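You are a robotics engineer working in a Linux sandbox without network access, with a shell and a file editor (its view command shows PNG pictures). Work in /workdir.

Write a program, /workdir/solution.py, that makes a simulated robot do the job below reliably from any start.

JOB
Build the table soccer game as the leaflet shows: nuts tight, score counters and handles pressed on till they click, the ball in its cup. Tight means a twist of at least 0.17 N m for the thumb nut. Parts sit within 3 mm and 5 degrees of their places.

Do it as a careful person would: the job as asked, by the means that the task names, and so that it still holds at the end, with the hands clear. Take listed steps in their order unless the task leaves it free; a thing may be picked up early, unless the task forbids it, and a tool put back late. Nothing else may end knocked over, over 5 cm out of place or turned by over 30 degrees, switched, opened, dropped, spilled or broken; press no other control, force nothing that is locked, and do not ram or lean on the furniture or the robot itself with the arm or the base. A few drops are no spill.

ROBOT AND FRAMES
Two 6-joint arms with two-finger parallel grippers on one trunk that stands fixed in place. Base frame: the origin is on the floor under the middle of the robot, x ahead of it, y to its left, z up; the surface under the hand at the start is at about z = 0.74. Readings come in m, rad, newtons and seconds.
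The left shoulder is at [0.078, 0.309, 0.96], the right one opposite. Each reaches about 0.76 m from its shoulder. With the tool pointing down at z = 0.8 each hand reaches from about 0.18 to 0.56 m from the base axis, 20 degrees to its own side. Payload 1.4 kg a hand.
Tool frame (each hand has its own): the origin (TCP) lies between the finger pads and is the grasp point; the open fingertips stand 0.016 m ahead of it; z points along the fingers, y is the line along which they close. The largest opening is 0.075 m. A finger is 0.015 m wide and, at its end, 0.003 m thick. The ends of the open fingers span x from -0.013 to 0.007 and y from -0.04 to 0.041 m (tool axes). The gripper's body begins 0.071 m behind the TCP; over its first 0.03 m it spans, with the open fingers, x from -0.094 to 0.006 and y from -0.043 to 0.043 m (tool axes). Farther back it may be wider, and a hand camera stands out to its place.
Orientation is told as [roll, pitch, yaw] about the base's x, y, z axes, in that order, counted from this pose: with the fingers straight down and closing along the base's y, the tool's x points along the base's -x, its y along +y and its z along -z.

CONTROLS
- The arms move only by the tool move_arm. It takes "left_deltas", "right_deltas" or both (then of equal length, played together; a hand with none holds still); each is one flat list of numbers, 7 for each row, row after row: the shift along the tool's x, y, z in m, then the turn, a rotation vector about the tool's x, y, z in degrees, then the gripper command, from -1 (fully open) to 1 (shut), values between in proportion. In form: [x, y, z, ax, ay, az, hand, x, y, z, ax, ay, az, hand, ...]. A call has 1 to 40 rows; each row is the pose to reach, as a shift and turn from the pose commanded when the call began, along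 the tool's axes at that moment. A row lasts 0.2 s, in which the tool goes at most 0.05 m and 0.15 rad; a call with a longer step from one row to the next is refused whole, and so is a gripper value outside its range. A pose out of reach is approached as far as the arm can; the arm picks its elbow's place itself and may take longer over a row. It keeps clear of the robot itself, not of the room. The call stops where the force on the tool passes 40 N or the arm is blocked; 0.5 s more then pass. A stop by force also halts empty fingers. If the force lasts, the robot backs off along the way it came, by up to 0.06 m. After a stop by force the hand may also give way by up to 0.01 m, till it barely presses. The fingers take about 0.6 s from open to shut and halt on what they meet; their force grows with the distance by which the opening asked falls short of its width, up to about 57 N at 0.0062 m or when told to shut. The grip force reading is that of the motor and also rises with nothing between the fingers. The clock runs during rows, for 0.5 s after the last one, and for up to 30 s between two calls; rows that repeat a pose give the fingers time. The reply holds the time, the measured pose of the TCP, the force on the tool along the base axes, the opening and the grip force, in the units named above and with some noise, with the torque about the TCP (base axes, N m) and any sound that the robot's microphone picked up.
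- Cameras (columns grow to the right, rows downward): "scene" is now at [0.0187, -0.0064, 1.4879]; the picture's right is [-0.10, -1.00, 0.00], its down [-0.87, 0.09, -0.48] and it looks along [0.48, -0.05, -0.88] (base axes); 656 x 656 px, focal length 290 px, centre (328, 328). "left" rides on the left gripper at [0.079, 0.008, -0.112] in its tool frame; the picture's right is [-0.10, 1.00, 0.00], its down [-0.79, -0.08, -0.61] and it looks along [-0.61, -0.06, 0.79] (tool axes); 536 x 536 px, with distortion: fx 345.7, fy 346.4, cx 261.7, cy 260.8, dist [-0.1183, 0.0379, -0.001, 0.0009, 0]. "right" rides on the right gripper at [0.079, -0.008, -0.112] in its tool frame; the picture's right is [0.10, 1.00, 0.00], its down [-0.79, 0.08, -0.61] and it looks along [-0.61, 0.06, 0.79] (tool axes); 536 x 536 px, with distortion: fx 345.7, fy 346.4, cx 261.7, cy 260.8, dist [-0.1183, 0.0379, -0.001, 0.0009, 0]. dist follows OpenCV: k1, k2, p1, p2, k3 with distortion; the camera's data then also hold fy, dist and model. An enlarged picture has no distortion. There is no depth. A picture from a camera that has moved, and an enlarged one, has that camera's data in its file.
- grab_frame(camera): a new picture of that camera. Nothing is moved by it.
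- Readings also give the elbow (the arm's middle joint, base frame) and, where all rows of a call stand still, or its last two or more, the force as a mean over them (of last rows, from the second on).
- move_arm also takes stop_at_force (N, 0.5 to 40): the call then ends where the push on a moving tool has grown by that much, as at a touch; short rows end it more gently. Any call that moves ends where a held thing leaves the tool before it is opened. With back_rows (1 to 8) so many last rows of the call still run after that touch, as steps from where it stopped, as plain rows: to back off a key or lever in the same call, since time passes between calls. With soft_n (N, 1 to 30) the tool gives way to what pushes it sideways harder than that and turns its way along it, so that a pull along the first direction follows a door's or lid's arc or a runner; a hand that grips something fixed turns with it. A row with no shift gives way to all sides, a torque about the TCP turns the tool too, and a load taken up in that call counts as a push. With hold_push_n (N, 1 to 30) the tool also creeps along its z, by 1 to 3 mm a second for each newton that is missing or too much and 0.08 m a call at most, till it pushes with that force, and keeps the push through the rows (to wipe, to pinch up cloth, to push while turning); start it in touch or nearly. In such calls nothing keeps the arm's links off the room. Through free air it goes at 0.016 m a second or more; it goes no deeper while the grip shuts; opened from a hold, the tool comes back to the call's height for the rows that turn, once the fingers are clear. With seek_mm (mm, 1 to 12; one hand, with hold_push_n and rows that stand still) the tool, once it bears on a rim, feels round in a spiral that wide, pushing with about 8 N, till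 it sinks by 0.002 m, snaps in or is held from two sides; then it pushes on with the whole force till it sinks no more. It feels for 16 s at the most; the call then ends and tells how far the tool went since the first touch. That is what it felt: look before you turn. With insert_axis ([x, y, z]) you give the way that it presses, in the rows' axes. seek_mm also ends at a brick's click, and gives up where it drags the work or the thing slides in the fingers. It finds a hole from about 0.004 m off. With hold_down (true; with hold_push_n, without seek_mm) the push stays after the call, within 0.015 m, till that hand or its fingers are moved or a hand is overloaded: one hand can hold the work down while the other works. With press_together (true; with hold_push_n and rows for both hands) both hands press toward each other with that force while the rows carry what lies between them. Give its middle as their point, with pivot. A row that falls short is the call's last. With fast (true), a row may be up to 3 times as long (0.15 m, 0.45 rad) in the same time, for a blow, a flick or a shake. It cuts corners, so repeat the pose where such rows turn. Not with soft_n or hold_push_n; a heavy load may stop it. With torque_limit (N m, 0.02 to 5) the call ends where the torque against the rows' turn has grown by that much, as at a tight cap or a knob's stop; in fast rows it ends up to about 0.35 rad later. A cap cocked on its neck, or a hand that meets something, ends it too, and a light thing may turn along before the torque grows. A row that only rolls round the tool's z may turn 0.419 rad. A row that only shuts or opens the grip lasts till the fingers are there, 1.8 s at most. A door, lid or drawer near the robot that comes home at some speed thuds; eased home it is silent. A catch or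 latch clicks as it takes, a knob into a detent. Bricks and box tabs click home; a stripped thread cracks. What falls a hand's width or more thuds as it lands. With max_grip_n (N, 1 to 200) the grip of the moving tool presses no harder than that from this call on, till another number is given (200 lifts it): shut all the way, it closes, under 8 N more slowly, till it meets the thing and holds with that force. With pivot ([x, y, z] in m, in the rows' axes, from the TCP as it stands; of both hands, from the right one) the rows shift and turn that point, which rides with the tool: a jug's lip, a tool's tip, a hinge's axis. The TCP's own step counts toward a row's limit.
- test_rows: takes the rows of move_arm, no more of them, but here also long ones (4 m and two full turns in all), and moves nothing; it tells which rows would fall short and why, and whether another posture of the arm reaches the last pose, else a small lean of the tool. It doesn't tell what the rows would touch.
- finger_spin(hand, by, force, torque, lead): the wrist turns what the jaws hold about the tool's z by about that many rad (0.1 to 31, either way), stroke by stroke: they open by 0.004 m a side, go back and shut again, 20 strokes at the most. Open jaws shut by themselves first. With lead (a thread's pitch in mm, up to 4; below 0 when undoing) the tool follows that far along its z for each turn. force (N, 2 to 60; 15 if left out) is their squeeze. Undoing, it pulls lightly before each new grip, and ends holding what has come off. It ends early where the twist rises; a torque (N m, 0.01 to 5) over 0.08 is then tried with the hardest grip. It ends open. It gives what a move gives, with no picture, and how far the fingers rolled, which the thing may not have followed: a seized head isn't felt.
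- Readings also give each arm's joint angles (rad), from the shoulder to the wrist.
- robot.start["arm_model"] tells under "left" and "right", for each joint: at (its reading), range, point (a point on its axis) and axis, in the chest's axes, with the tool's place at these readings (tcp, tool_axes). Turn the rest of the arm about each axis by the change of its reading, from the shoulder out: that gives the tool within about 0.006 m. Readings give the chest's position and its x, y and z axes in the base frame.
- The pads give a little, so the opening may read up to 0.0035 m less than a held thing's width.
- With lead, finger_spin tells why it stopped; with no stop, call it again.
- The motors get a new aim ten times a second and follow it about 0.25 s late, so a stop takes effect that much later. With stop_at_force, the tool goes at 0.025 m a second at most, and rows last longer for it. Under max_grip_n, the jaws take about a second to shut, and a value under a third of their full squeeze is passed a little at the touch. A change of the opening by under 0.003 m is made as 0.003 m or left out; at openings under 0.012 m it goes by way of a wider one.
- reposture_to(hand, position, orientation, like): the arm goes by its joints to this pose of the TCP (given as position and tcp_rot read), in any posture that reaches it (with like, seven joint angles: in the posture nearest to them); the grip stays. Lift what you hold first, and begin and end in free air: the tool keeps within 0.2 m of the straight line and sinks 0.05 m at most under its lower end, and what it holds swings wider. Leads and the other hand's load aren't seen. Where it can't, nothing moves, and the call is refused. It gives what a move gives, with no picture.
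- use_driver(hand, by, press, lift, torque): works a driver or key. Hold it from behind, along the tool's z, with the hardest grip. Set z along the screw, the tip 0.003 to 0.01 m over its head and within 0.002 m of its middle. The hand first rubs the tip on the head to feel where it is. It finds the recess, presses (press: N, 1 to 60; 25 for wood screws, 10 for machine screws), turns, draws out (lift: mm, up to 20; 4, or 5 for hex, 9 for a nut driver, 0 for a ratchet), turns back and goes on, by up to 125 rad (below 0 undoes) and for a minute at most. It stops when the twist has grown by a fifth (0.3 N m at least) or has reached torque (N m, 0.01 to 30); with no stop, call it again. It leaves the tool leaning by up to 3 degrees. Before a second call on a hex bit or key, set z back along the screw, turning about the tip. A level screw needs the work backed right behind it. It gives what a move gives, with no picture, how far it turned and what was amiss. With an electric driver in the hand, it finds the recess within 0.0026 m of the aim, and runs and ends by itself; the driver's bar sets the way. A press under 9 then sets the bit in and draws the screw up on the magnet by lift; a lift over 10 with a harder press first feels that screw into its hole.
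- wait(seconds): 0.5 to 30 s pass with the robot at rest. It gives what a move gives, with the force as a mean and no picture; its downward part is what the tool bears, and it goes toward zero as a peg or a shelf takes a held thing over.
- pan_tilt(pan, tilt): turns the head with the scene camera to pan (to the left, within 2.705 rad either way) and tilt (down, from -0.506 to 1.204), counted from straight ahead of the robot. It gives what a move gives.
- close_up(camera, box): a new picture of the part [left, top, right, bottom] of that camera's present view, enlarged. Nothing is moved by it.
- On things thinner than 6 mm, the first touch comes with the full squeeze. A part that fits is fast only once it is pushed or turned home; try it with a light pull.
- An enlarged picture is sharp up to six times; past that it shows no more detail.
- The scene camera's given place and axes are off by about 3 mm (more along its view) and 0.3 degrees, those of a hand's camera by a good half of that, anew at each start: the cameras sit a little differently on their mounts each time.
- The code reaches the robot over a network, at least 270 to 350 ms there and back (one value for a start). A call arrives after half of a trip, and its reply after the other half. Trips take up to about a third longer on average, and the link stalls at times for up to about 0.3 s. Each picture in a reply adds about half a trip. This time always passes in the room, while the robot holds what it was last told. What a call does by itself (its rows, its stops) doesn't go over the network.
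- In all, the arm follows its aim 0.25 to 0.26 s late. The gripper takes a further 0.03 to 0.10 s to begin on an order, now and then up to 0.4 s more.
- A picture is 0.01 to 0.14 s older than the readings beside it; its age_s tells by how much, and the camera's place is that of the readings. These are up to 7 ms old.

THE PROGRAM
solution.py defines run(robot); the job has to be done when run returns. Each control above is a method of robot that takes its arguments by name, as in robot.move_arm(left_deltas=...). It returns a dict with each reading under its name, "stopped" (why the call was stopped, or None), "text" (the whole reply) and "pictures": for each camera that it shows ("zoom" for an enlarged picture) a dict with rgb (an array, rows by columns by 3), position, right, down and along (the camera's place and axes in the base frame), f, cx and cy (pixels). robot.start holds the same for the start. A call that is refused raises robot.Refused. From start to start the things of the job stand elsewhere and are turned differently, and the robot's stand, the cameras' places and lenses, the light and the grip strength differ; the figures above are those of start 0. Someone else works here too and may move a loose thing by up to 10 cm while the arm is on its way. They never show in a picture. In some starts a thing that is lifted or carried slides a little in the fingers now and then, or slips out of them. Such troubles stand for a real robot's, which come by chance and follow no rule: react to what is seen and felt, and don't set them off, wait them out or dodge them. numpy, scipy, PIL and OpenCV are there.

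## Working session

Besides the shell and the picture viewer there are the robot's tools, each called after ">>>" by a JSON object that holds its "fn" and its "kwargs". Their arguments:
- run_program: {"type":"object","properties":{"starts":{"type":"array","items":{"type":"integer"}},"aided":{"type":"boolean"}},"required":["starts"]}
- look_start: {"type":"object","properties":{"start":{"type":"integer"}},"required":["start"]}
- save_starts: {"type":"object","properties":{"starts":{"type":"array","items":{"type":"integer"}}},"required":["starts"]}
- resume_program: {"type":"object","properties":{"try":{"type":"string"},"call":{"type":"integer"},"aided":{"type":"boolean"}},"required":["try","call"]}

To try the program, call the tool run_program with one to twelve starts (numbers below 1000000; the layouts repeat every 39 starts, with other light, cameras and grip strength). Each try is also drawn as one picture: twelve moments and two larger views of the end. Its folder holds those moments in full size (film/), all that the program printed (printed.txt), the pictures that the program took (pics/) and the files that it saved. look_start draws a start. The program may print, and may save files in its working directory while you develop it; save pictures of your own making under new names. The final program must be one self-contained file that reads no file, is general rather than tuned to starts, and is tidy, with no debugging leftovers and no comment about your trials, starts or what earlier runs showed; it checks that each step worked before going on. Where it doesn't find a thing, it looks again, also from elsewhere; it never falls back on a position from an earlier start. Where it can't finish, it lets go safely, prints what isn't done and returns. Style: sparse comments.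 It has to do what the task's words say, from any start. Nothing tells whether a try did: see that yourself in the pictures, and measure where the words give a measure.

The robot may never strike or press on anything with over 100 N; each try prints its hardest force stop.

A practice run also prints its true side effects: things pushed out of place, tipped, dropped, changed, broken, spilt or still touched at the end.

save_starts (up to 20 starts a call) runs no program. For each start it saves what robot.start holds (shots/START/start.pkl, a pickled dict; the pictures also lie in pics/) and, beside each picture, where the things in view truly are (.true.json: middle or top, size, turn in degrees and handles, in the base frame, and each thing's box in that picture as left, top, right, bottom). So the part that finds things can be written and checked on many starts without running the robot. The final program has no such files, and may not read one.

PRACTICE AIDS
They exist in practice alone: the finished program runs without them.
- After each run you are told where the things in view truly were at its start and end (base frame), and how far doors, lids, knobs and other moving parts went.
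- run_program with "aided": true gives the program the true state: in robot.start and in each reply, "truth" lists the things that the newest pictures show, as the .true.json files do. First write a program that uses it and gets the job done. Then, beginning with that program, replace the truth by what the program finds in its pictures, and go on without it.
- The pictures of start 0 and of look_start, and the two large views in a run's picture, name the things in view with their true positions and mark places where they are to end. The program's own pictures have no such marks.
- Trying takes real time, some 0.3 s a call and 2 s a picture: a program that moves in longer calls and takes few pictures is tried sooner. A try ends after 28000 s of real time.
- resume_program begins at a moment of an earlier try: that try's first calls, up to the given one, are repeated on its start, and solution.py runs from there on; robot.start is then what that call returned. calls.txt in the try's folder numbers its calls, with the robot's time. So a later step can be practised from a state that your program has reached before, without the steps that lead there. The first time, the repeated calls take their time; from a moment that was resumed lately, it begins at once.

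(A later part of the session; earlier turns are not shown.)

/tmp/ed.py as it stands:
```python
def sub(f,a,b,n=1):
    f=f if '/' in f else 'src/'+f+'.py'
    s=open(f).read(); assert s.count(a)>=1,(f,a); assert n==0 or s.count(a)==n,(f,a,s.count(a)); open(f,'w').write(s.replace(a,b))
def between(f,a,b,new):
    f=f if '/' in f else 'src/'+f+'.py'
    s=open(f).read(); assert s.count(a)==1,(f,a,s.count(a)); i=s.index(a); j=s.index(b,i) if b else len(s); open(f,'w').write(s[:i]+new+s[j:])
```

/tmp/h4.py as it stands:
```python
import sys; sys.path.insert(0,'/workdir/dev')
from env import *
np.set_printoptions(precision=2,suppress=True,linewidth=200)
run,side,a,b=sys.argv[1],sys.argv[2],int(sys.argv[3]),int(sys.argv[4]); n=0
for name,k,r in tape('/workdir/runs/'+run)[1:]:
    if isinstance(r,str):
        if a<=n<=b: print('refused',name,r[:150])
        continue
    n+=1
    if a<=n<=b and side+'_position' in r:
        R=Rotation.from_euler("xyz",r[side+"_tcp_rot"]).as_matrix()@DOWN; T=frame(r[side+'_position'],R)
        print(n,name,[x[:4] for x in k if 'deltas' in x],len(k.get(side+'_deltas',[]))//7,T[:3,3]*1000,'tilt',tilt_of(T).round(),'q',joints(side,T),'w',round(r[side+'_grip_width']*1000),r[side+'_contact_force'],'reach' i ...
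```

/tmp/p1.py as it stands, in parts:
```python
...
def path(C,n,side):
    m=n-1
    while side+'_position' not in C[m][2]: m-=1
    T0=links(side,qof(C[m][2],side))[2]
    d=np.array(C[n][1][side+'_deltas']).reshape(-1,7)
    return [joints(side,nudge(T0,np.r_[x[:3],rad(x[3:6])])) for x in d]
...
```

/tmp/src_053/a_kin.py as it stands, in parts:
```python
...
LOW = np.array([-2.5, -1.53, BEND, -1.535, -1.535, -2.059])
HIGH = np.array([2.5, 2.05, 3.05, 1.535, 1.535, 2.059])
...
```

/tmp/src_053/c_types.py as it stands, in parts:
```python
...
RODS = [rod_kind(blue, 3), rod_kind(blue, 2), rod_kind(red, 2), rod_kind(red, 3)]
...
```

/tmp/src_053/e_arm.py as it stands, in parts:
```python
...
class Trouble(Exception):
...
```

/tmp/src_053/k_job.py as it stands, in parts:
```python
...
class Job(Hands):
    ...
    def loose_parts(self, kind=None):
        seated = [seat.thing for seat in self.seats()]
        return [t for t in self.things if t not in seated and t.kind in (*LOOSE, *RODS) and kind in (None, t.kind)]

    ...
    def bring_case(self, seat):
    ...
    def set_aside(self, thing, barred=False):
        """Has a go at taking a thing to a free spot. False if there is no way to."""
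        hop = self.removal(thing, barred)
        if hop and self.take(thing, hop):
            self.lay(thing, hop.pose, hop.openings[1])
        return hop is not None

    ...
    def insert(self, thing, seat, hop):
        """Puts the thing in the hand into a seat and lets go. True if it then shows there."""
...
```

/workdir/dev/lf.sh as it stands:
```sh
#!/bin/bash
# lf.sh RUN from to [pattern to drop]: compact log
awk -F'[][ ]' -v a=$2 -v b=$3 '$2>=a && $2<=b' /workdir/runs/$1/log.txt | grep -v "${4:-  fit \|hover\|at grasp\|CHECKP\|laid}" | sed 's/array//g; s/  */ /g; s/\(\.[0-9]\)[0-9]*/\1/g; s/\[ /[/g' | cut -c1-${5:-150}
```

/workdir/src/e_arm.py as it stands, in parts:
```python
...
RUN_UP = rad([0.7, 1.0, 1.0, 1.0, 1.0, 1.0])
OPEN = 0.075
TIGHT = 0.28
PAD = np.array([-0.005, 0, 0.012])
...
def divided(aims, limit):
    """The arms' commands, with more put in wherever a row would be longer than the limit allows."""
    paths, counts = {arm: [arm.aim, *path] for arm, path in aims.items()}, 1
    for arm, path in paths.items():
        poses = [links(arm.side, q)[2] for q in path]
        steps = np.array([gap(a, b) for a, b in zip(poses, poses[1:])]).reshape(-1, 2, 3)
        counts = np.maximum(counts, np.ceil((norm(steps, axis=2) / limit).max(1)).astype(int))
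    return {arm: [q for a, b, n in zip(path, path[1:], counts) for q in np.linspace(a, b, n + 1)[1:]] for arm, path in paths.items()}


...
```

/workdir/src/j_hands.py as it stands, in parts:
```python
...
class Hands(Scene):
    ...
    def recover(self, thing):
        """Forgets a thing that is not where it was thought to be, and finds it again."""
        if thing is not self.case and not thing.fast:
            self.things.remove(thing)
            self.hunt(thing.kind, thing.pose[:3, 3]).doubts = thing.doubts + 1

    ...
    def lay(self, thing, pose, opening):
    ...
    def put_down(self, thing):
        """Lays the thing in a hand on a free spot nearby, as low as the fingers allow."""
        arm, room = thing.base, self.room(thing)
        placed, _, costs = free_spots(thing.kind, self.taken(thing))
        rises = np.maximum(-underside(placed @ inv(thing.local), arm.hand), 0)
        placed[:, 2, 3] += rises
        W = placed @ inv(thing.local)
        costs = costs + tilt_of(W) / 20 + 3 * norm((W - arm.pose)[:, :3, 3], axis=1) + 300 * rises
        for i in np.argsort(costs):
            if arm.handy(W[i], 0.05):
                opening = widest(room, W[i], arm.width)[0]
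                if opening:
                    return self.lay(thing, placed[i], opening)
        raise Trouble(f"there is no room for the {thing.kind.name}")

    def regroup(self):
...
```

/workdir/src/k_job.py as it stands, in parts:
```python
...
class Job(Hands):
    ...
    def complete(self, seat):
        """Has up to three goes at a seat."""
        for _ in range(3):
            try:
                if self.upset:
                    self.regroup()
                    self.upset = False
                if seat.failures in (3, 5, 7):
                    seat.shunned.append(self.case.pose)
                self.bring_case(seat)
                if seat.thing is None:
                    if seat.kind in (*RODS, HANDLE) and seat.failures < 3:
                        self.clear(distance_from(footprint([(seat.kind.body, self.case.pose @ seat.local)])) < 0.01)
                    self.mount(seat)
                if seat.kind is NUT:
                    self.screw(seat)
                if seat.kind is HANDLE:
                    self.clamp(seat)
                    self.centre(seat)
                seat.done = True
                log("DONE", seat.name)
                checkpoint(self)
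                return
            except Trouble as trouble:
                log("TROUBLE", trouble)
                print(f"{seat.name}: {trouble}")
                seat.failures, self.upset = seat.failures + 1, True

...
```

View /tmp/m.png

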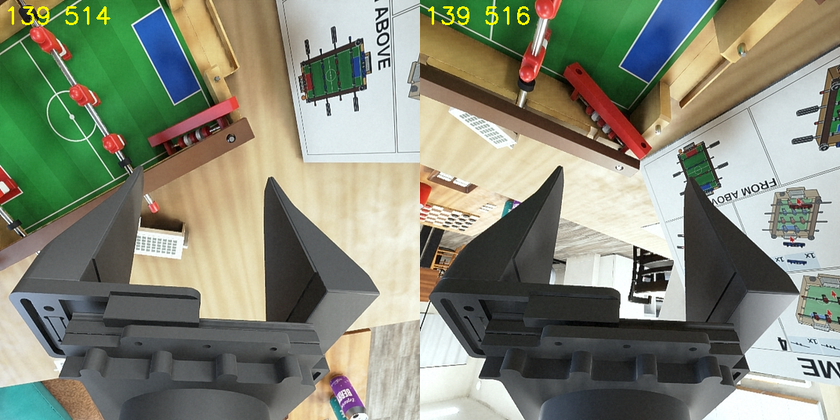

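```bash
cd /workdir; export OMP_NUM_THREADS=1; python3 - <<'E'
import sys; sys.path.insert(0,'/tmp'); from ed import *
sub('e_arm','''    paths, counts = {arm: [arm.aim, *path] for arm, path in aims.items()}, 1
''','''    paths, counts = {arm: [arm.aim, *np.clip(path, *BOUNDS)] for arm, path in aims.items()}, 1
''')
sub('e_arm','''"""The arms' commands, with more put in wherever a row would be longer than the limit allows."""''',
'''"""The arms' commands within the joints' range, with more put in wherever a row would be longer than the limit allows."""''')
sub('e_arm','''OPEN = 0.075
''','''BOUNDS = LOW + 0.004, HIGH - 0.004
OPEN = 0.075
''')
sub('j_hands','''        """Lays the thing in a hand on a free spot nearby, as low as the fingers allow."""''','''        """Lays the thing in a hand on a free spot nearby, as low as the fingers allow; or else back where it lay."""''')
sub('j_hands','''        raise Trouble(f"there is no room for the {thing.kind.name}")
''','''        self.lay(thing, thing.rested, 0)
        self.recover(thing)
''')
sub('k_job','''                self.bring_case(seat)
                if seat.thing is None:
''','''                for stray in self.loose_parts():
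                    if stray.base is self.case and stray.kind not in (seat.kind, *RODS) and seat.failures < 3:
                        self.set_aside(stray)
                self.bring_case(seat)
                if seat.thing is None:
''')
E
dev/lf.sh 053_start132 240 280 | tail -8; dev/lf.sh 053_start133 145 270 | grep -a "STOPPED\|TROUBLE\|width"; grep -ah "STOPPED" runs/053_start13*/log.txt runs/053_start140/log.txt | cut -c1-150; grep -n "def sub" -A8 /tmp/ed.py
```

```text
[264 645s] offer goal [465.8 -497.5 755. ] 44 0.5 0.5 False
[264 645s] found goal [465.8 -497.5 755. ] 44 0.5
[264 645s] route goal 2 hops 11.1 right 8 checks [340. -510.] tilts 45.0 45.0
[264 645s] route goal 2 hops 11.1 right 8 checks [340. -510.] tilts 45.0 45.0
[273 679s] width 59.6 60.0 [-0.3 3.0 -0.8 -0.3 -0.3 -0.5]
[274 687s] STOPPED move_arm stopped in row 29 (right hand): the held thing left the tool; the commanded pose is now the measured one
[277 690s] TROUBLE the goal was dropped
[145 319s] TROUBLE the goal was dropped
[162 355s] width 59.8 60.0 [0.8 0.3 0.2 -0.0 0.1 -0.0]
[179 400s] width 11.9 15.0 [1.0 0.0 3.3 0.0 0.1 0.0]
[216 469s] width 59.8 60.0 [0.0 -0.8 0.2 0.0 0.0 -0.1]
[217 471s] STOPPED move_arm stopped in row 5 (right hand): the held thing left the tool; the commanded pose is now the measured one
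[221 475s] TROUBLE the goal was dropped
[244 529s] width 11.9 15.0 [-0.2 -0.5 0.3 0.6 0.1 0.0]
[269 582s] width 59.8 60.0 [-1.1 1.6 -0.0 -0.2 -0.3 -0.4 ]
[274 687s] STOPPED move_arm stopped in row 29 (right hand): the held thing left the tool; the commanded pose is now the measured one
[217 471s] STOPPED move_arm stopped in row 5 (right hand): the held thing left the tool; the commanded pose is now the measured one
[614 1536s] STOPPED move_arm stopped in row 34 (left hand): the arm was blocked; the commanded pose is now the measured one
[619 1544s] STOPPED move_arm stopped in row 16 (left hand): the arm was blocked; the commanded pose is now the measured one
[191 435s] STOPPED move_arm stopped in row 4 (left hand): the force on the tool passed its limit at 40 N (the readings are from after the stop); the c
[673 1482s] STOPPED move_arm stopped in row 3 (right hand): the force on the tool changed by as much as was asked; the commanded pose now lies on the 
[650 1397s] STOPPED move_arm stopped in row 27 (right hand): the held thing left the tool; the commanded pose is now the measured one
[775 1708s] STOPPED move_arm stopped in row 24 (left hand): the arm was blocked (hand on something outside); the commanded pose is now the measured on
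[777 1713s] STOPPED move_arm stopped in row 16 (left hand): the arm was blocked (hand on something outside); the commanded pose is now the measured on
[784 1724s] STOPPED move_arm stopped in row 14 (left hand): the arm was blocked (hand on something outside); the commanded pose is now the measured on
1:def sub(f,a,b,n=1):
2-    f=f if '/' in f else 'src/'+f+'.py'
3-    s=open(f).read(); assert s.count(a)>=1,(f,a); assert n==0 or s.count(a)==n,(f,a,s.count(a)); open(f,'w').write(s.replace(a,b))
4-def between(f,a,b,new):
5-    f=f if '/' in f else 'src/'+f+'.py'
6-    s=open(f).read(); assert s.count(a)==1,(f,a,s.count(a)); i=s.index(a); j=s.index(b,i) if b else len(s); open(f,'w').write(s[:i]+new+s[j:])
```

```bash
cd /workdir; export OMP_NUM_THREADS=1; dev/lf.sh 053_start136 151 200 | cut -c1-140 | head -20; python3 /tmp/h4.py 053_start136 left 184 194 | cut -c1-170; dev/lf.sh 053_start140 754 800 | cut -c1-140 | head -24
```

```text
[151 340s] TROUBLE the goal was dropped
[159 350s] offer goal [287.2 -303.6 755. ] 83 0.4 0.4 False
[159 350s] found goal [287.2 -303.6 755. ] 83 0.4
[161 356s] stand goal 2.6 [390. -100.] 33 [4.9 0.7]
[161 356s] route handle 1 hops 4.3 left 8 checks [325. 105.] tilts 0.0 0.0
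[171 385s] width 19.0 20.0 [-1.3 -0.7 -0.5 0.0 0.1 -0.2]
[178 403s] route red score counter 1 hops 6.4 left 4 checks [460. 180.] tilts 25.0 25.0
[188 427s] width 24.2 23.7 [1.9 0.4 1.0 -0.2 0.3 -0.0]
[191 435s] STOPPED move_arm stopped in row 4 (left hand): the force on the tool passed its limit at 40 N (the readings are from after the st
[199 450s] route goal 1 hops 6.8 right 8 checks [265. -480.] tilts 0.0 0.0
185 move_arm ['left'] 24 [528.6  21.1 761.1] tilt 23.0 q [-0.55  1.09  1.05  0.61  0.1   0.24] w 40 [0.1, 0.3, 1.8] False None
186 move_arm ['left'] 3 [527.7  21.9 756.9] tilt 23.0 q [-0.55  1.1   1.05  0.61  0.1   0.24] w 40 [-4.7, 1.6, 1.5] False None
187 move_arm ['left'] 1 [527.9  21.8 757.6] tilt 23.0 q [-0.55  1.11  1.04  0.62  0.1   0.24] w 24 [0.6, -0.6, -0.1] False None
188 move_arm ['left'] 1 [527.9  21.8 757.5] tilt 23.0 q [-0.55  1.11  1.04  0.62  0.1   0.24] w 24 [0.9, 0.9, -0.1] False None
189 move_arm ['left'] 22 [410.8 165.4 771.7] tilt 23.0 q [-0.4   0.51  2.09  0.16  0.15  0.33] w 24 [-0.7, -0.7, 1.4] False None
191 move_arm ['left'] 5 [408.5 164.3 755.1] tilt 23.0 q [-0.4   0.56  2.1   0.12  0.15  0.34] w 24 [0.7, 0.2, 0.1] False  after the stop); the commanded pose is now the m
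192 move_arm ['left'] 2 [408.5 164.3 755. ] tilt 23.0 q [-0.4   0.56  2.1   0.12  0.15  0.34] w 24 [-0.2, 0.0, -0.4] False None
193 move_arm ['left'] 1 [408.6 164.6 755.1] tilt 23.0 q [-0.4   0.56  2.1   0.12  0.15  0.34] w 40 [-0.4, 0.2, -0.4] False None
194 move_arm ['left'] 5 [408.1 166.4 789. ] tilt 22.0 q [-0.4   0.46  2.07  0.24  0.15  0.34] w 40 [0.7, -0.5, -2.1] False None
[754 1648s] TROUBLE the handle was dropped
[762 1658s] offer handle [408.7 59.4 750.0] 116 0.4 0.4 False
[762 1658s] found handle [408.7 59.4 750.0] 116 0.4
[765 1669s] tow handle left [416.3 55.0 773.7] 45.0 [-85. 147.2 0. ]
[775 1708s] STOPPED move_arm stopped in row 24 (left hand): the arm was blocked (hand on something outside); the commanded pose is now the m
[777 1713s] STOPPED move_arm stopped in row 16 (left hand): the arm was blocked (hand on something outside); the commanded pose is now the m
[777 1713s] ["left hand out of reach, approached as far as the arm can: row 15 (row 15: the arm would meet the robot's body; short by 0.0 m 
[779 1718s] ["left hand out of reach, approached as far as the arm can: row 14 (row 14: the arm would meet the robot's body; short by 0.0 m 
[781 1719s] ["left hand out of reach, approached as far as the arm can: row 1 (row 1: the arm would meet the robot's body; short by 0.0 m an
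[783 1721s] ["left hand out of reach, approached as far as the arm can: row 1 (row 1: the arm would meet the robot's body; short by 0.0 m an
[784 1724s] STOPPED move_arm stopped in row 14 (left hand): the arm was blocked (hand on something outside); the commanded pose is now the m
[784 1724s] towed [68.6 -183.7 81.7 32.3 -9.6 -11.2]
[795 1742s] offer handle [409.8 59.3 750.0] 117 0.5 0.5 False
[795 1742s] found handle [409.8 59.3 750.0] 117 0.5
[795 1742s] tow handle left [417.4 60.4 771.7] 57.0 [-85. 147.2 0. ]
```

```bash
cd /workdir; ls runs/053_start131 | head -30; head -c 1500 runs/053_start131/calls.txt; echo; ls runs/053_start131/pics | head -8; cat runs/053_start131/pics/*_zoom.json | head -c 600; echo; cat dev/rec.py | head -70
```

```text
calls.txt
film
film.png
fits.pkl
log.txt
pics
printed.txt
solution.py
state0059.pkl
state0086.pkl
state0165.pkl
state0302.pkl
state0363.pkl
state0414.pkl
state0495.pkl
state0575.pkl
state0625.pkl
tape00.pkl
tape01.pkl
tape02.pkl
tape03.pkl
tape04.pkl
1 0.2 s close_up
2 2.4 s move_arm
3 3.4 s reposture_to
4 7.5 s move_arm
5 7.8 s close_up
6 12.9 s move_arm
7 13.2 s close_up
8 19.9 s move_arm
9 20.2 s close_up
10 25.3 s move_arm
11 25.6 s close_up
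12 29.9 s move_arm
13 30.2 s close_up
14 33.1 s move_arm
15 33.4 s close_up
16 36.7 s move_arm
17 37.0 s close_up
18 42.7 s move_arm
19 43.0 s close_up
20 46.2 s move_arm
21 46.5 s close_up
22 50.1 s move_arm
23 50.4 s close_up
24 54.2 s move_arm
25 54.5 s close_up
26 57.7 s move_arm
27 58.0 s close_up
28 61.0 s move_arm
29 61.3 s close_up
30 63.3 s move_arm
31 64.3 s reposture_to
32 69.2 s move_arm
33 69.5 s close_up
34 76.0 s move_arm
35 76.3 s close_up
36 82.1 s move_arm
37 82.4 s close_up
38 85.3 s move_arm
39 85.6 s close_up
40 90.8 s move_arm
41 91.1 s close_up
42 94.8 s move_arm
43 95.1 s close_up
44 100.2 s move_arm
45 100.5 s close_up
46 104.4 s move_arm
47 104.7 s close_up
48 107.9 s move_arm
49 108.2 s close_up
50 111.6 s move_arm
51 111.9 s close_up
52 116.5 s move_arm
53 116.8 s close_up
54 119.2 s move_arm
55 119.5 s close_up
56 123.7 s move_arm
57 124.0 s close_up
58 130.0 s move_arm
59 130.3 s close_up
60 141.9 s move_arm
61 146.0 s move_arm
62 146.3 s close_up
63 152.0 s move_arm
64 152.3 s close_up
65 153.7 s move_arm
66 155.3 s move_arm
67 158.8 s move_arm
68 159.1 s close_up
69 165.3 s move_arm
70 167.1 s move_arm
71 168.4 s move_arm
72 174.0 s move_arm
73 174.3 s close_up
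74 174.8 s close_up
75 179.0 s move_arm
76 179.3 s close_up
77 179.8 s close_up
78 184.7 
000_left.json
000_left.png
000_right.json
000_right.png
000_scene.json
000_scene.png
001_zoom.json
001_zoom.png
{"position": [0.2213, -0.1554, 1.0829], "right": [-0.0954, 0.9954, 0.0114], "down": [0.7857, 0.0683, 0.6148], "along": [0.6112, 0.0676, -0.7886], "f": 313.2, "cx": 262.5, "cy": 259.6, "age_s": 0.044}{"position": [0.3014, -0.4608, 1.0318], "right": [-0.9, 0.4247, -0.0987], "down": [0.0246, 0.2756, 0.961], "along": [0.4353, 0.8623, -0.2584], "f": 313.2, "cx": 262.5, "cy": 259.6, "age_s": 0.025}{"position": [0.4793, -0.136, 1.1558], "right": [-0.4261, -0.9044, -0.0231], "down": [-0.8548, 0.3941, 0.3377], "along": [-0.2963, 0.1637, -0.941], "f": 313.2, "cx": 262.5, "cy": 259.6, "age_s": 0.047}{"po


# ======================== dev recorder
import pickle, time as _time, traceback
np.set_printoptions(precision=2, suppress=True, linewidth=190)


class Tape:
    def __init__(s, robot):
        s.r, s.start, s.Refused, s.n, s.t = robot, robot.start, robot.Refused, 0, 0.0
        s.f = getattr(robot, 'replay', False) is not True; s.k = 0
        s.keep('start', {}, robot.start); _TAPE[0] = s

    def keep(s, name, k, r, rgb=False):
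        if s.f:
            if isinstance(r, dict):
                r = dict(r, pictures={c: {a: b for a, b in p.items() if a != 'rgb' or rgb} for c, p in r.get('pictures', {}).items()})
            with open(f'tape{s.k // 150:02d}.pkl', 'ab') as f: pickle.dump((name, k, r), f)
            s.k += 1

    def __getattr__(s, name):
        def call(**k):
            try:
                r = getattr(s.r, name)(**k)
            except s.Refused as e:
                s.keep(name, k, str(e)); log('REFUSED', name, e); raise
            s.n += 1; s.t = r.get('time', s.t); s.keep(name, k, r)
            if r.get('stopped'): log('STOPPED', name, r['stopped'])
            if 'out of reach' in r.get('text', ''): log([l for l in r['text'].split('\n') if 'out of reach' in l])
            for key in r:
                if 'sound' in key or 'heard' in key: log(key, r[key])
            return r
        return call


def mmd(g): return np.r_[np.asarray(g[:3]) * 1000, np.degrees(g[3:])]
def truth(r, name): return [t for t in r.get('truth', []) if name in t['name']]
_TAPE = [None]
def log(*a):
    t = _TAPE[0]
    if t is not None and t.f:
        with open('log.txt', 'a') as f: print(f'[{t.n} {t.t:.0f}s]', *a, file=f)
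    else: print(*a)
```

```bash
cd /workdir; python3 dev/final.py /tmp/final.py; head -75 /tmp/final.py; grep -n "#" /tmp/final.py | grep -v -- "-----"; python3 -m pyflakes /tmp/final.py 2>&1 | head
```

```text
2629 lines, longest 151
"""Builds the table soccer game with two arms, guided by the hand cameras."""
import contextlib
import functools
import itertools

import cv2
import numpy as np
from scipy.spatial.transform import Rotation

MM = 1e-3
TABLE = 0.74
X, Y, Z = np.eye(3)
DOWN = np.diag([-1.0, 1.0, -1.0])
norm = np.linalg.norm
rad = np.radians


# ---------------------------------------------------------------- frames

def turn(w):
    return cv2.Rodrigues(np.asarray(w, float))[0]


def rotvec(R):
    return Rotation.from_matrix(R).as_rotvec()


def frame(p=(0, 0, 0), R=None):
    T = np.eye(4)
    T[:3, 3] = p
    if R is not None:
        T[:3, :3] = R
    return T


def flat(x, y, yaw, z=TABLE):
    return frame((x, y, z), turn(Z * yaw))


def inv(T):
    return frame(-T[:3, :3].T @ T[:3, 3], T[:3, :3].T)


def put(T, P):
    return np.asarray(P, float) @ T[:3, :3].T + T[:3, 3]


def shifted(T, d):
    return frame(T[:3, 3] + d, T[:3, :3])


def nudge(T, v):
    return T @ frame(v[:3], turn(v[3:]))


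def gap(A, B):
    """The shift and turn, in A's axes, that lead from A to B."""
    D = inv(A) @ B
    return np.r_[D[:3, 3], rotvec(D[:3, :3])]


def yaw_of(T):
    return np.arctan2(T[1, 0], T[0, 0])


def wrap(a):
    return (a + np.pi) % (2 * np.pi) - np.pi


def unit(v):
    return v / np.maximum(norm(v, axis=-1, keepdims=True), 1e-12)


# ---------------------------------------------------------------- arm geometry

81:# Spheres round one half of the hand: centre and radius in mm, and whether they ride on the finger.
2142:                # It met the post early, so it hangs lower in the fingers than it seems to.
python3.13: No module named pyflakes
```

```bash
cd /workdir; rm -rf /tmp/src_054; cp -r src /tmp/src_054; cat dev/build.py; python3 dev/build.py rec ck; tail -32 solution.py; rm -rf runs/04[0-6]_*/pics
```

```text
import sys,glob
src=''.join(open(f).read() for f in sorted(glob.glob('/workdir/src/*.py')))
for f in sys.argv[1:]: src+=open(f'/workdir/dev/{f}.py').read()
open('/workdir/solution.py','w').write(src)
compile(src,'solution.py','exec')
print(len(src.splitlines()),'lines')
2747 lines
    keep = S.album
    if not album: S.album = []
    with open(name, 'wb') as f: P(f).dump({k: v for k, v in S.__dict__.items() if not callable(v)})
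    S.album = keep
def load_state(S, robot, name):
    names = dict(_named(), robot=robot)
    class U(pickle.Unpickler):
        def persistent_load(s, k): return names[k]
    S.__dict__.update(U(open(name, 'rb')).load()); return S
def checkpoint(S, album=False):
    t = _TAPE[0]
    try: save_state(S, f'state{t.n:04d}.pkl', album); log('CHECKPOINT', t.n)
    except Exception as e: log('CHECKPOINT FAILED', e)


_measure = Hands.measure
def _logged_measure(self, thing, views, spread, T=None):
    T0 = thing.pose if T is None else T
    found = _measure(self, thing, views, spread, T)
    t = _TAPE[0]
    if t is not None and t.f:
        vs = []
        for v in views:
            new = not hasattr(v, 'vid')
            if new: v.vid = (t.n, id(v))
            vs.append(dict(vid=v.vid, pose=v.pose, f=v.f, centre=v.centre, width=v.arm.width, tool=v.arm.pose_at(v.q),
                           jpg=cv2.imencode('.jpg', v.image[..., ::-1], [1, 96])[1] if new else None))
        with open('fits.pkl', 'ab') as f:
            pickle.dump(dict(n=t.n, kind=thing.kind.name, views=vs, T0=T0, spread=spread, pose=found.pose, score=found.score,
                             others=[(o.kind.name, o.pose) for o in self.things if o is not thing]), f)
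    return found
Hands.measure = _logged_measure
```

>>> {"fn": "run_program", "kwargs": {"starts": [156,159,160,162,163,165,166,168,169,173]}}

```text
start 156: the program ran to its end; ended at 4060 s after 1896 calls; force stops 0; side effects: none; picture: runs/054_start156/film.png
truly, at the start (base frame, m): soccer game case middle [0.509, -0.195, 0.781], turned -90.0 degrees; red defense rod middle [0.52, 0.379, 0.776], turned -87.0 degrees; blue attack rod middle [0.514, 0.289, 0.776], turned -95.0 degrees; red attack rod middle [0.524, 0.424, 0.776], turned -95.0 degrees; blue defense rod middle [0.517, 0.334, 0.776], turned -87.0 degrees; goal middle [0.298, -0.094, 0.76], turned 92.0 degrees; side rail middle [0.505, -0.058, 0.746], turned -95.0 degrees; goal middle [0.376, -0.514, 0.76], turned 162.0 degrees; side rail middle [0.504, -0.417, 0.746], turned -93.0 degrees; small ball middle [0.631, -0.369, 0.751], turned -8.0 degrees; rod handle middle [0.347, 0.053, 0.75], turned 179.0 degrees; thumb nut middle [0.551, 0.213, 0.746], turned 43.0 degrees; rod handle middle [0.39, 0.025, 0.75], turned 0.0 degrees; thumb nut middle [0.473, 0.196, 0.746], turned -85.0 degrees; rod handle middle [0.468, 0.054, 0.75], turned -172.0 degrees; thumb nut middle [0.299, 0.194, 0.746], turned 44.0 degrees
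truly, at the end (base frame, m): soccer game case middle [0.464, -0.026, 0.781], turned -77.0 degrees; red defense rod middle [0.363, -0.032, 0.785], turned 13.0 degrees; blue attack rod middle [0.434, -0.046, 0.785], turned 13.0 degrees; red attack rod middle [0.495, -0.003, 0.785], turned 13.0 degrees; blue defense rod middle [0.564, -0.015, 0.785], turned 13.0 degrees; goal middle [0.314, -0.059, 0.774], turned 103.0 degrees; side rail middle [0.446, 0.062, 0.804], turned -77.0 degrees; goal middle [0.615, 0.009, 0.774], turned -77.0 degrees; side rail middle [0.486, -0.111, 0.804], turned -77.0 degrees; small ball middle [0.32, -0.128, 0.788], turned 171.0 degrees; rod handle middle [0.595, -0.151, 0.794], turned 12.0 degrees; thumb nut middle [0.614, -0.083, 0.816], turned -106.0 degrees; rod handle middle [0.465, -0.181, 0.794], turned -166.0 degrees; thumb nut middle [0.574, 0.091, 0.816], turned 9.0 degrees; rod handle middle [0.463, 0.132, 0.794], turned -167.0 degrees; thumb nut middle [0.356, -0.141, 0.816], turned 131.0 degrees
02
seated blue defense rod [ 0.76 -2.28 -0.33 -0.52 -8.81  0.  ] 0.84
DONE handle of the blue defense rod
CHECKPOINT FAILED 'NoneType' object has no attribute 'n'
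stand ball 0.3 [460. -30.] 12 [12.96  0.  ]
route case 1 hops 2.9 right 52 checks [460. -30.] tilts 15.0 15.0
  fit case [-0.08 -1.42 -0.9  -0.33  0.11  0.1 ] 0.96 = 0.93 1 172
  fit case [-0.15  0.14  0.    0.09  0.07  0.01] 0.96 = 0.93 1 201
  hover [-0.48  0.46  0.78  0.43  0.06  0.06]
  at grasp [ 0.24 -0.31 -1.49  0.29  0.21  0.1 ]
  at grasp again [ 0.77  0.15  1.    0.18 -0.14  0.08]
  width 15.100000000000001 15.0 [ 0.87  0.77  0.62 -0.19  0.08  0.2 ]
  fit case [-0.4  -0.25  0.03  0.17 -0.16 -0.12] 0.98 = 0.96 1 582
case off [0.56 0.81 0.   0.   0.   0.1 ]
route ball 2 hops 5.7 right 3282 checks [325. 195.] tilts 25.0 25.0
  fit ball [ 0.28  0.02 -0.21 -0.   -0.01  0.  ] 0.96 = 0.92 1 36
  fit ball [-0.13  4.02 -0.29  0.01  0.01 -0.  ] 0.89 = 0.79 1 32
  hover [-1.86 -4.83 -3.16  0.34 -0.08  0.27]
  at grasp [0.64 0.95 0.15 0.19 0.08 0.14]
  width 21.0 22.0 [ 0.78  1.14  0.44  0.33 -0.03  0.19]
  fit ball [ 0.27 -1.23 -0.39  0.04  0.3   0.01] 0.8 = 0.64 1 16
  laid [ 0.16 -1.71 -0.2  -0.22  0.14 -0.15]
route ball 1 hops 2.3 left 150 checks [ 314.47 -129.91] tilts 0.0 0.0
  fit ball [-3.36  0.04 -0.39 -0.   -0.02  0.  ] 0.9 = 0.81 1 31
  fit ball [ 1.76  0.77  0.2  -0.06 -0.01  0.  ] 0.86 = 0.74 1 28
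  hover [ 0.89 -0.86  0.11 -0.46 -0.06  0.03]
  at grasp [-0.4  -0.91 -0.81  0.05 -0.2   0.03]
  width 21.0 22.0 [-0.73 -1.3  -1.01  0.05 -0.2   0.03]
  fit case [-0.41 -3.77  1.09 -0.56  0.1   0.27] 0.94 = 0.89 1 242
  fit ball [-0.91  0.79 -0.51 -0.04  0.15 -0.02] 0.84 = 0.7 1 23
  fit case [ 1.9   2.54  0.18 -0.27 -0.13  0.45] 0.98 = 0.96 1 255
  fit ball [-0.91  0.75 -0.51 -0.01  0.05 -0.02] 0.94 = 0.89 1 16
  peck 0 sunk -9.1 track [3.48 0.28 5.74] off [-1.57 -0.17  9.07  0.48 -0.32 -0.38]
  fit case [-0.06  0.05 -0.37  0.04  0.02 -0.02] 1.0 = 0.99 1 222
  fit ball [-0.82  0.76 -0.54 -0.    0.04 -0.  ] 0.97 = 0.93 1 14
  peck 3 sunk -0.0 track [ 1.35 -0.51 -0.37] off [-1.14 -1.28  0.04  0.28 -0.05 -0.17]
  slide 0.0 [-1.14 -1.28  0.04  0.28 -0.05 -0.17]
  fit case [ 0.99 -0.45  0.91 -0.17  0.09  0.04] 0.99 = 0.98 1 267
  fit ball [ 0.11  0.29 -0.29 -0.26 -0.17 -0.05] 0.93 = 0.86 1 29
  fit ball [ 0.65  0.38 -1.29 -0.33 -0.2  -0.37] 0.92 = 0.85 1 29
seated ball [ 0.11  0.29 -0.29 -0.26 -0.17 -0.05] 0.93
DONE ball
CHECKPOINT FAILED 'NoneType' object has no attribute 'n'
The game is built.

start 159: the program ran to its end; ended at 2876 s after 1199 calls; force stops 0; side effects: none; picture: runs/054_start159/film.png
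truly, at the start (base frame, m): soccer game case middle [0.517, -0.105, 0.781], turned -91.0 degrees; red defense rod middle [0.488, 0.501, 0.776], turned -95.0 degrees; blue attack rod middle [0.492, 0.411, 0.776], turned -101.0 degrees; red attack rod middle [0.486, 0.546, 0.776], turned -101.0 degrees; blue defense rod middle [0.49, 0.456, 0.776], turned -95.0 degrees; goal middle [0.56, -0.438, 0.76], turned -9.0 degrees; side rail middle [0.537, 0.335, 0.746], turned 86.0 degrees; goal middle [0.73, -0.227, 0.76], turned 98.0 degrees; side rail middle [0.504, -0.369, 0.746], turned -91.0 degrees; small ball middle [0.643, -0.251, 0.751], turned -67.0 degrees; rod handle middle [0.387, 0.149, 0.75], turned 156.0 degrees; thumb nut middle [0.674, 0.025, 0.746], turned 85.0 degrees; rod handle middle [0.45, 0.138, 0.75], turned -8.0 degrees; thumb nut middle [0.383, 0.031, 0.746], turned -43.0 degrees; rod handle middle [0.454, 0.043, 0.75], turned -158.0 degrees; thumb nut middle [0.554, 0.224, 0.746], turned 75.0 degrees
truly, at the end (base frame, m): soccer game case middle [0.466, 0.077, 0.781], turned -48.0 degrees; red defense rod middle [0.488, 0.501, 0.776], turned -95.0 degrees; blue attack rod middle [0.492, 0.411, 0.776], turned -101.0 degrees; red attack rod middle [0.486, 0.546, 0.776], turned -101.0 degrees; blue defense rod middle [0.49, 0.456, 0.776], turned -95.0 degrees; goal middle [0.352, -0.025, 0.774], turned 132.0 degrees; side rail middle [0.537, 0.335, 0.746], turned 86.0 degrees; goal middle [0.73, -0.227, 0.76], turned 98.0 degrees; side rail middle [0.504, -0.369, 0.746], turned -91.0 degrees; small ball middle [0.643, -0.251, 0.751], turned -67.0 degrees; rod handle middle [0.474, -0.29, 0.75], turned 136.0 degrees; thumb nut middle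 [0.674, 0.025, 0.746], turned 85.0 degrees; rod handle middle [0.341, 0.174, 0.751], turned 166.0 degrees; thumb nut middle [0.368, -0.295, 0.746], turned -104.0 degrees; rod handle middle [0.387, -0.426, 0.75], turned 91.0 degrees; thumb nut middle [0.359, 0.293, 0.746], turned 45.0 degrees
11 -0.63  1.43  0.33 -0.12 -0.38]
  towed [-1.02 -0.7   1.96  0.6  -0.22 -0.12]
  offer red score counter [640.34 240.05 746.9 ] 180 0.23 0.23 False
  fit red score counter [ 2.14 -2.42 -3.33  1.94 -0.16  0.94] 0.82 = 0.68 1 189
  fit red score counter [ 2.08 -1.48 -2.89  1.92 -0.16  0.92] 0.82 = 0.68 1 189
found red score counter [643.68 242.45 746.9 ] 178 0.23
route red score counter 1 hops 9.7 left 26 checks [ 535. -135.] tilts 38.0 38.0
  fit red score counter [ 0.49 -1.44  2.55 -1.8  -0.42 -0.18] 0.88 = 0.77 1 175
  fit red score counter [-0.18 -0.59 -0.14 -0.12  0.02  0.12] 0.73 = 0.74 0.73 154
  hover [-0.51 -2.41 -0.85  0.   -0.25  0.15]
  fit red score counter [ 0.31 -0.12 -0.18 -0.09  0.03 -0.04] 0.7 = 0.73 0.67 147
  hover [ 0.58  0.85 -1.01  0.2  -0.06 -0.03]
  fit red score counter [-0.05  0.48  0.02  0.11 -0.01  0.02] 0.68 = 0.7 0.67 132
  hover [ 2.04  0.46  2.34 -0.12 -0.11 -0.06]
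  at grasp [-0.75  0.19 -1.56 -0.12 -0.17  0.03]
  at grasp again [-0.96  0.19 -1.49 -0.06 -0.    0.03]
  width 70.6 70.8 [-1.8   0.2  -1.16 -0.01 -0.29  0.04]
  fit red score counter [0. 0. 0. 0. 0. 0.] 0.0 = 0.0 0.71 0
  fit red score counter [0. 0. 0. 0. 0. 0.] 0.0 = 0.0 0.71 0
  laid [ 0.53  1.51 -1.63  0.07  0.15  0.12]
route case 1 hops 2.0 left 4 checks [480.  70.] tilts 0.0 0.0
  fit case [ 2.69  3.97  0.98 -0.22  0.01  0.94] 0.98 = 0.96 1 653
  fit case [-0.81 -2.01  1.15 -0.12  0.2  -0.  ] 0.97 = 0.95 1 911
case off [-25.7   -8.03   0.     0.     0.     0.26]
route case 1 hops 2.0 left 4 checks [480.  70.] tilts 0.0 0.0
  fit case [-1.3   1.4   0.95 -0.24 -0.05 -0.36] 0.99 = 0.97 1 555
  fit case [ 2.77  0.6   0.15 -0.07  0.04  0.37] 0.98 = 0.96 1 673
  hover [ 3.21 -1.58  1.26  0.02  0.34  0.51]
  at grasp [-0.54  0.4  -0.35 -0.03  0.02 -0.05]
  width 11.700000000000001 15.0 [-0.62  0.19 -0.06  0.02  0.02 -0.11]
  fit case [-1.5  -3.02  1.99 -0.36  0.2  -0.21] 0.97 = 0.95 1 905
case off [-6.53 -0.63  0.    0.    0.   -1.52]
TROUBLE a goal was not found
goal: a goal was not found
  fit case [ 3.28 -1.69  1.74 -0.06 -0.26 -0.4 ] 0.98 = 0.97 1 692
TROUBLE a goal was not found
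goal: a goal was not found
Stopped, as the goal could not be fitted.
Not done: goal, red defense rod, red attack rod, blue attack rod, blue defense rod, side rail, side rail, thumb nut, thumb nut, thumb nut, thumb nut, red score counter, blue score counter, handle of the red defense rod, handle of the red attack rod, handle of the blue attack rod, handle of the blue defense rod, ball

start 160: the program ran to its end; ended at 4212 s after 1891 calls; force stops 0; side effects: none; picture: runs/054_start160/film.png
truly, at the start (base frame, m): soccer game case middle [0.428, -0.153, 0.781], turned -87.0 degrees; red defense rod middle [0.375, 0.437, 0.776], turned -95.0 degrees; blue attack rod middle [0.391, 0.348, 0.776], turned -99.0 degrees; red attack rod middle [0.368, 0.481, 0.776], turned -99.0 degrees; blue defense rod middle [0.383, 0.392, 0.776], turned -95.0 degrees; goal middle [0.6, -0.361, 0.76], turned 101.0 degrees; side rail middle [0.38, 0.276, 0.746], turned -94.0 degrees; goal middle [0.323, -0.348, 0.76], turned 72.0 degrees; side rail middle [0.402, -0.437, 0.746], turned -92.0 degrees; small ball middle [0.396, -0.316, 0.751], turned 168.0 degrees; rod handle middle [0.281, 0.093, 0.75], turned -157.0 degrees; thumb nut middle [0.443, 0.174, 0.746], turned -167.0 degrees; rod handle middle [0.354, 0.085, 0.75], turned 10.0 degrees; thumb nut middle [0.336, -0.001, 0.746], turned 105.0 degrees; rod handle middle [0.51, 0.118, 0.75], turned 169.0 degrees; thumb nut middle [0.645, -0.115, 0.746], turned 108.0 degrees
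truly, at the end (base frame, m): soccer game case middle [0.371, -0.016, 0.781], turned -89.0 degrees; red defense rod middle [0.271, -0.002, 0.785], turned 1.0 degrees; blue attack rod middle [0.338, -0.029, 0.785], turned 1.0 degrees; red attack rod middle [0.406, -0.002, 0.785], turned 1.0 degrees; blue defense rod middle [0.473, -0.016, 0.785], turned -179.0 degrees; goal middle [0.526, -0.013, 0.774], turned -88.0 degrees; side rail middle [0.37, 0.074, 0.804], turned -89.0 degrees; goal middle [0.218, -0.018, 0.774], turned 91.0 degrees; side rail middle [0.373, -0.104, 0.804], turned -89.0 degrees; small ball middle [0.396, -0.316, 0.751], turned 168.0 degrees; rod handle middle [0.269, 0.137, 0.794], turned 1.0 degrees; thumb nut middle [0.503, 0.075, 0.816], turned 116.0 degrees; rod handle middle [0.474, -0.159, 0.793], turned -98.0 degrees; thumb nut middle [0.506, -0.103, 0.816], turned 59.0 degrees; rod handle middle [0.404, 0.137, 0.794], turned 1.0 degrees; thumb nut middle [0.239, 0.071, 0.816], turned -111.0 degrees
16 -0.02 -0.32 -0.11] 0.94 = 0.88 1 184
  fit case [-1.61  1.74  0.49  0.08  0.12  0.19] 0.95 = 0.91 1 197
  hover [-0.82 -2.3   0.06  0.09 -0.14  0.39]
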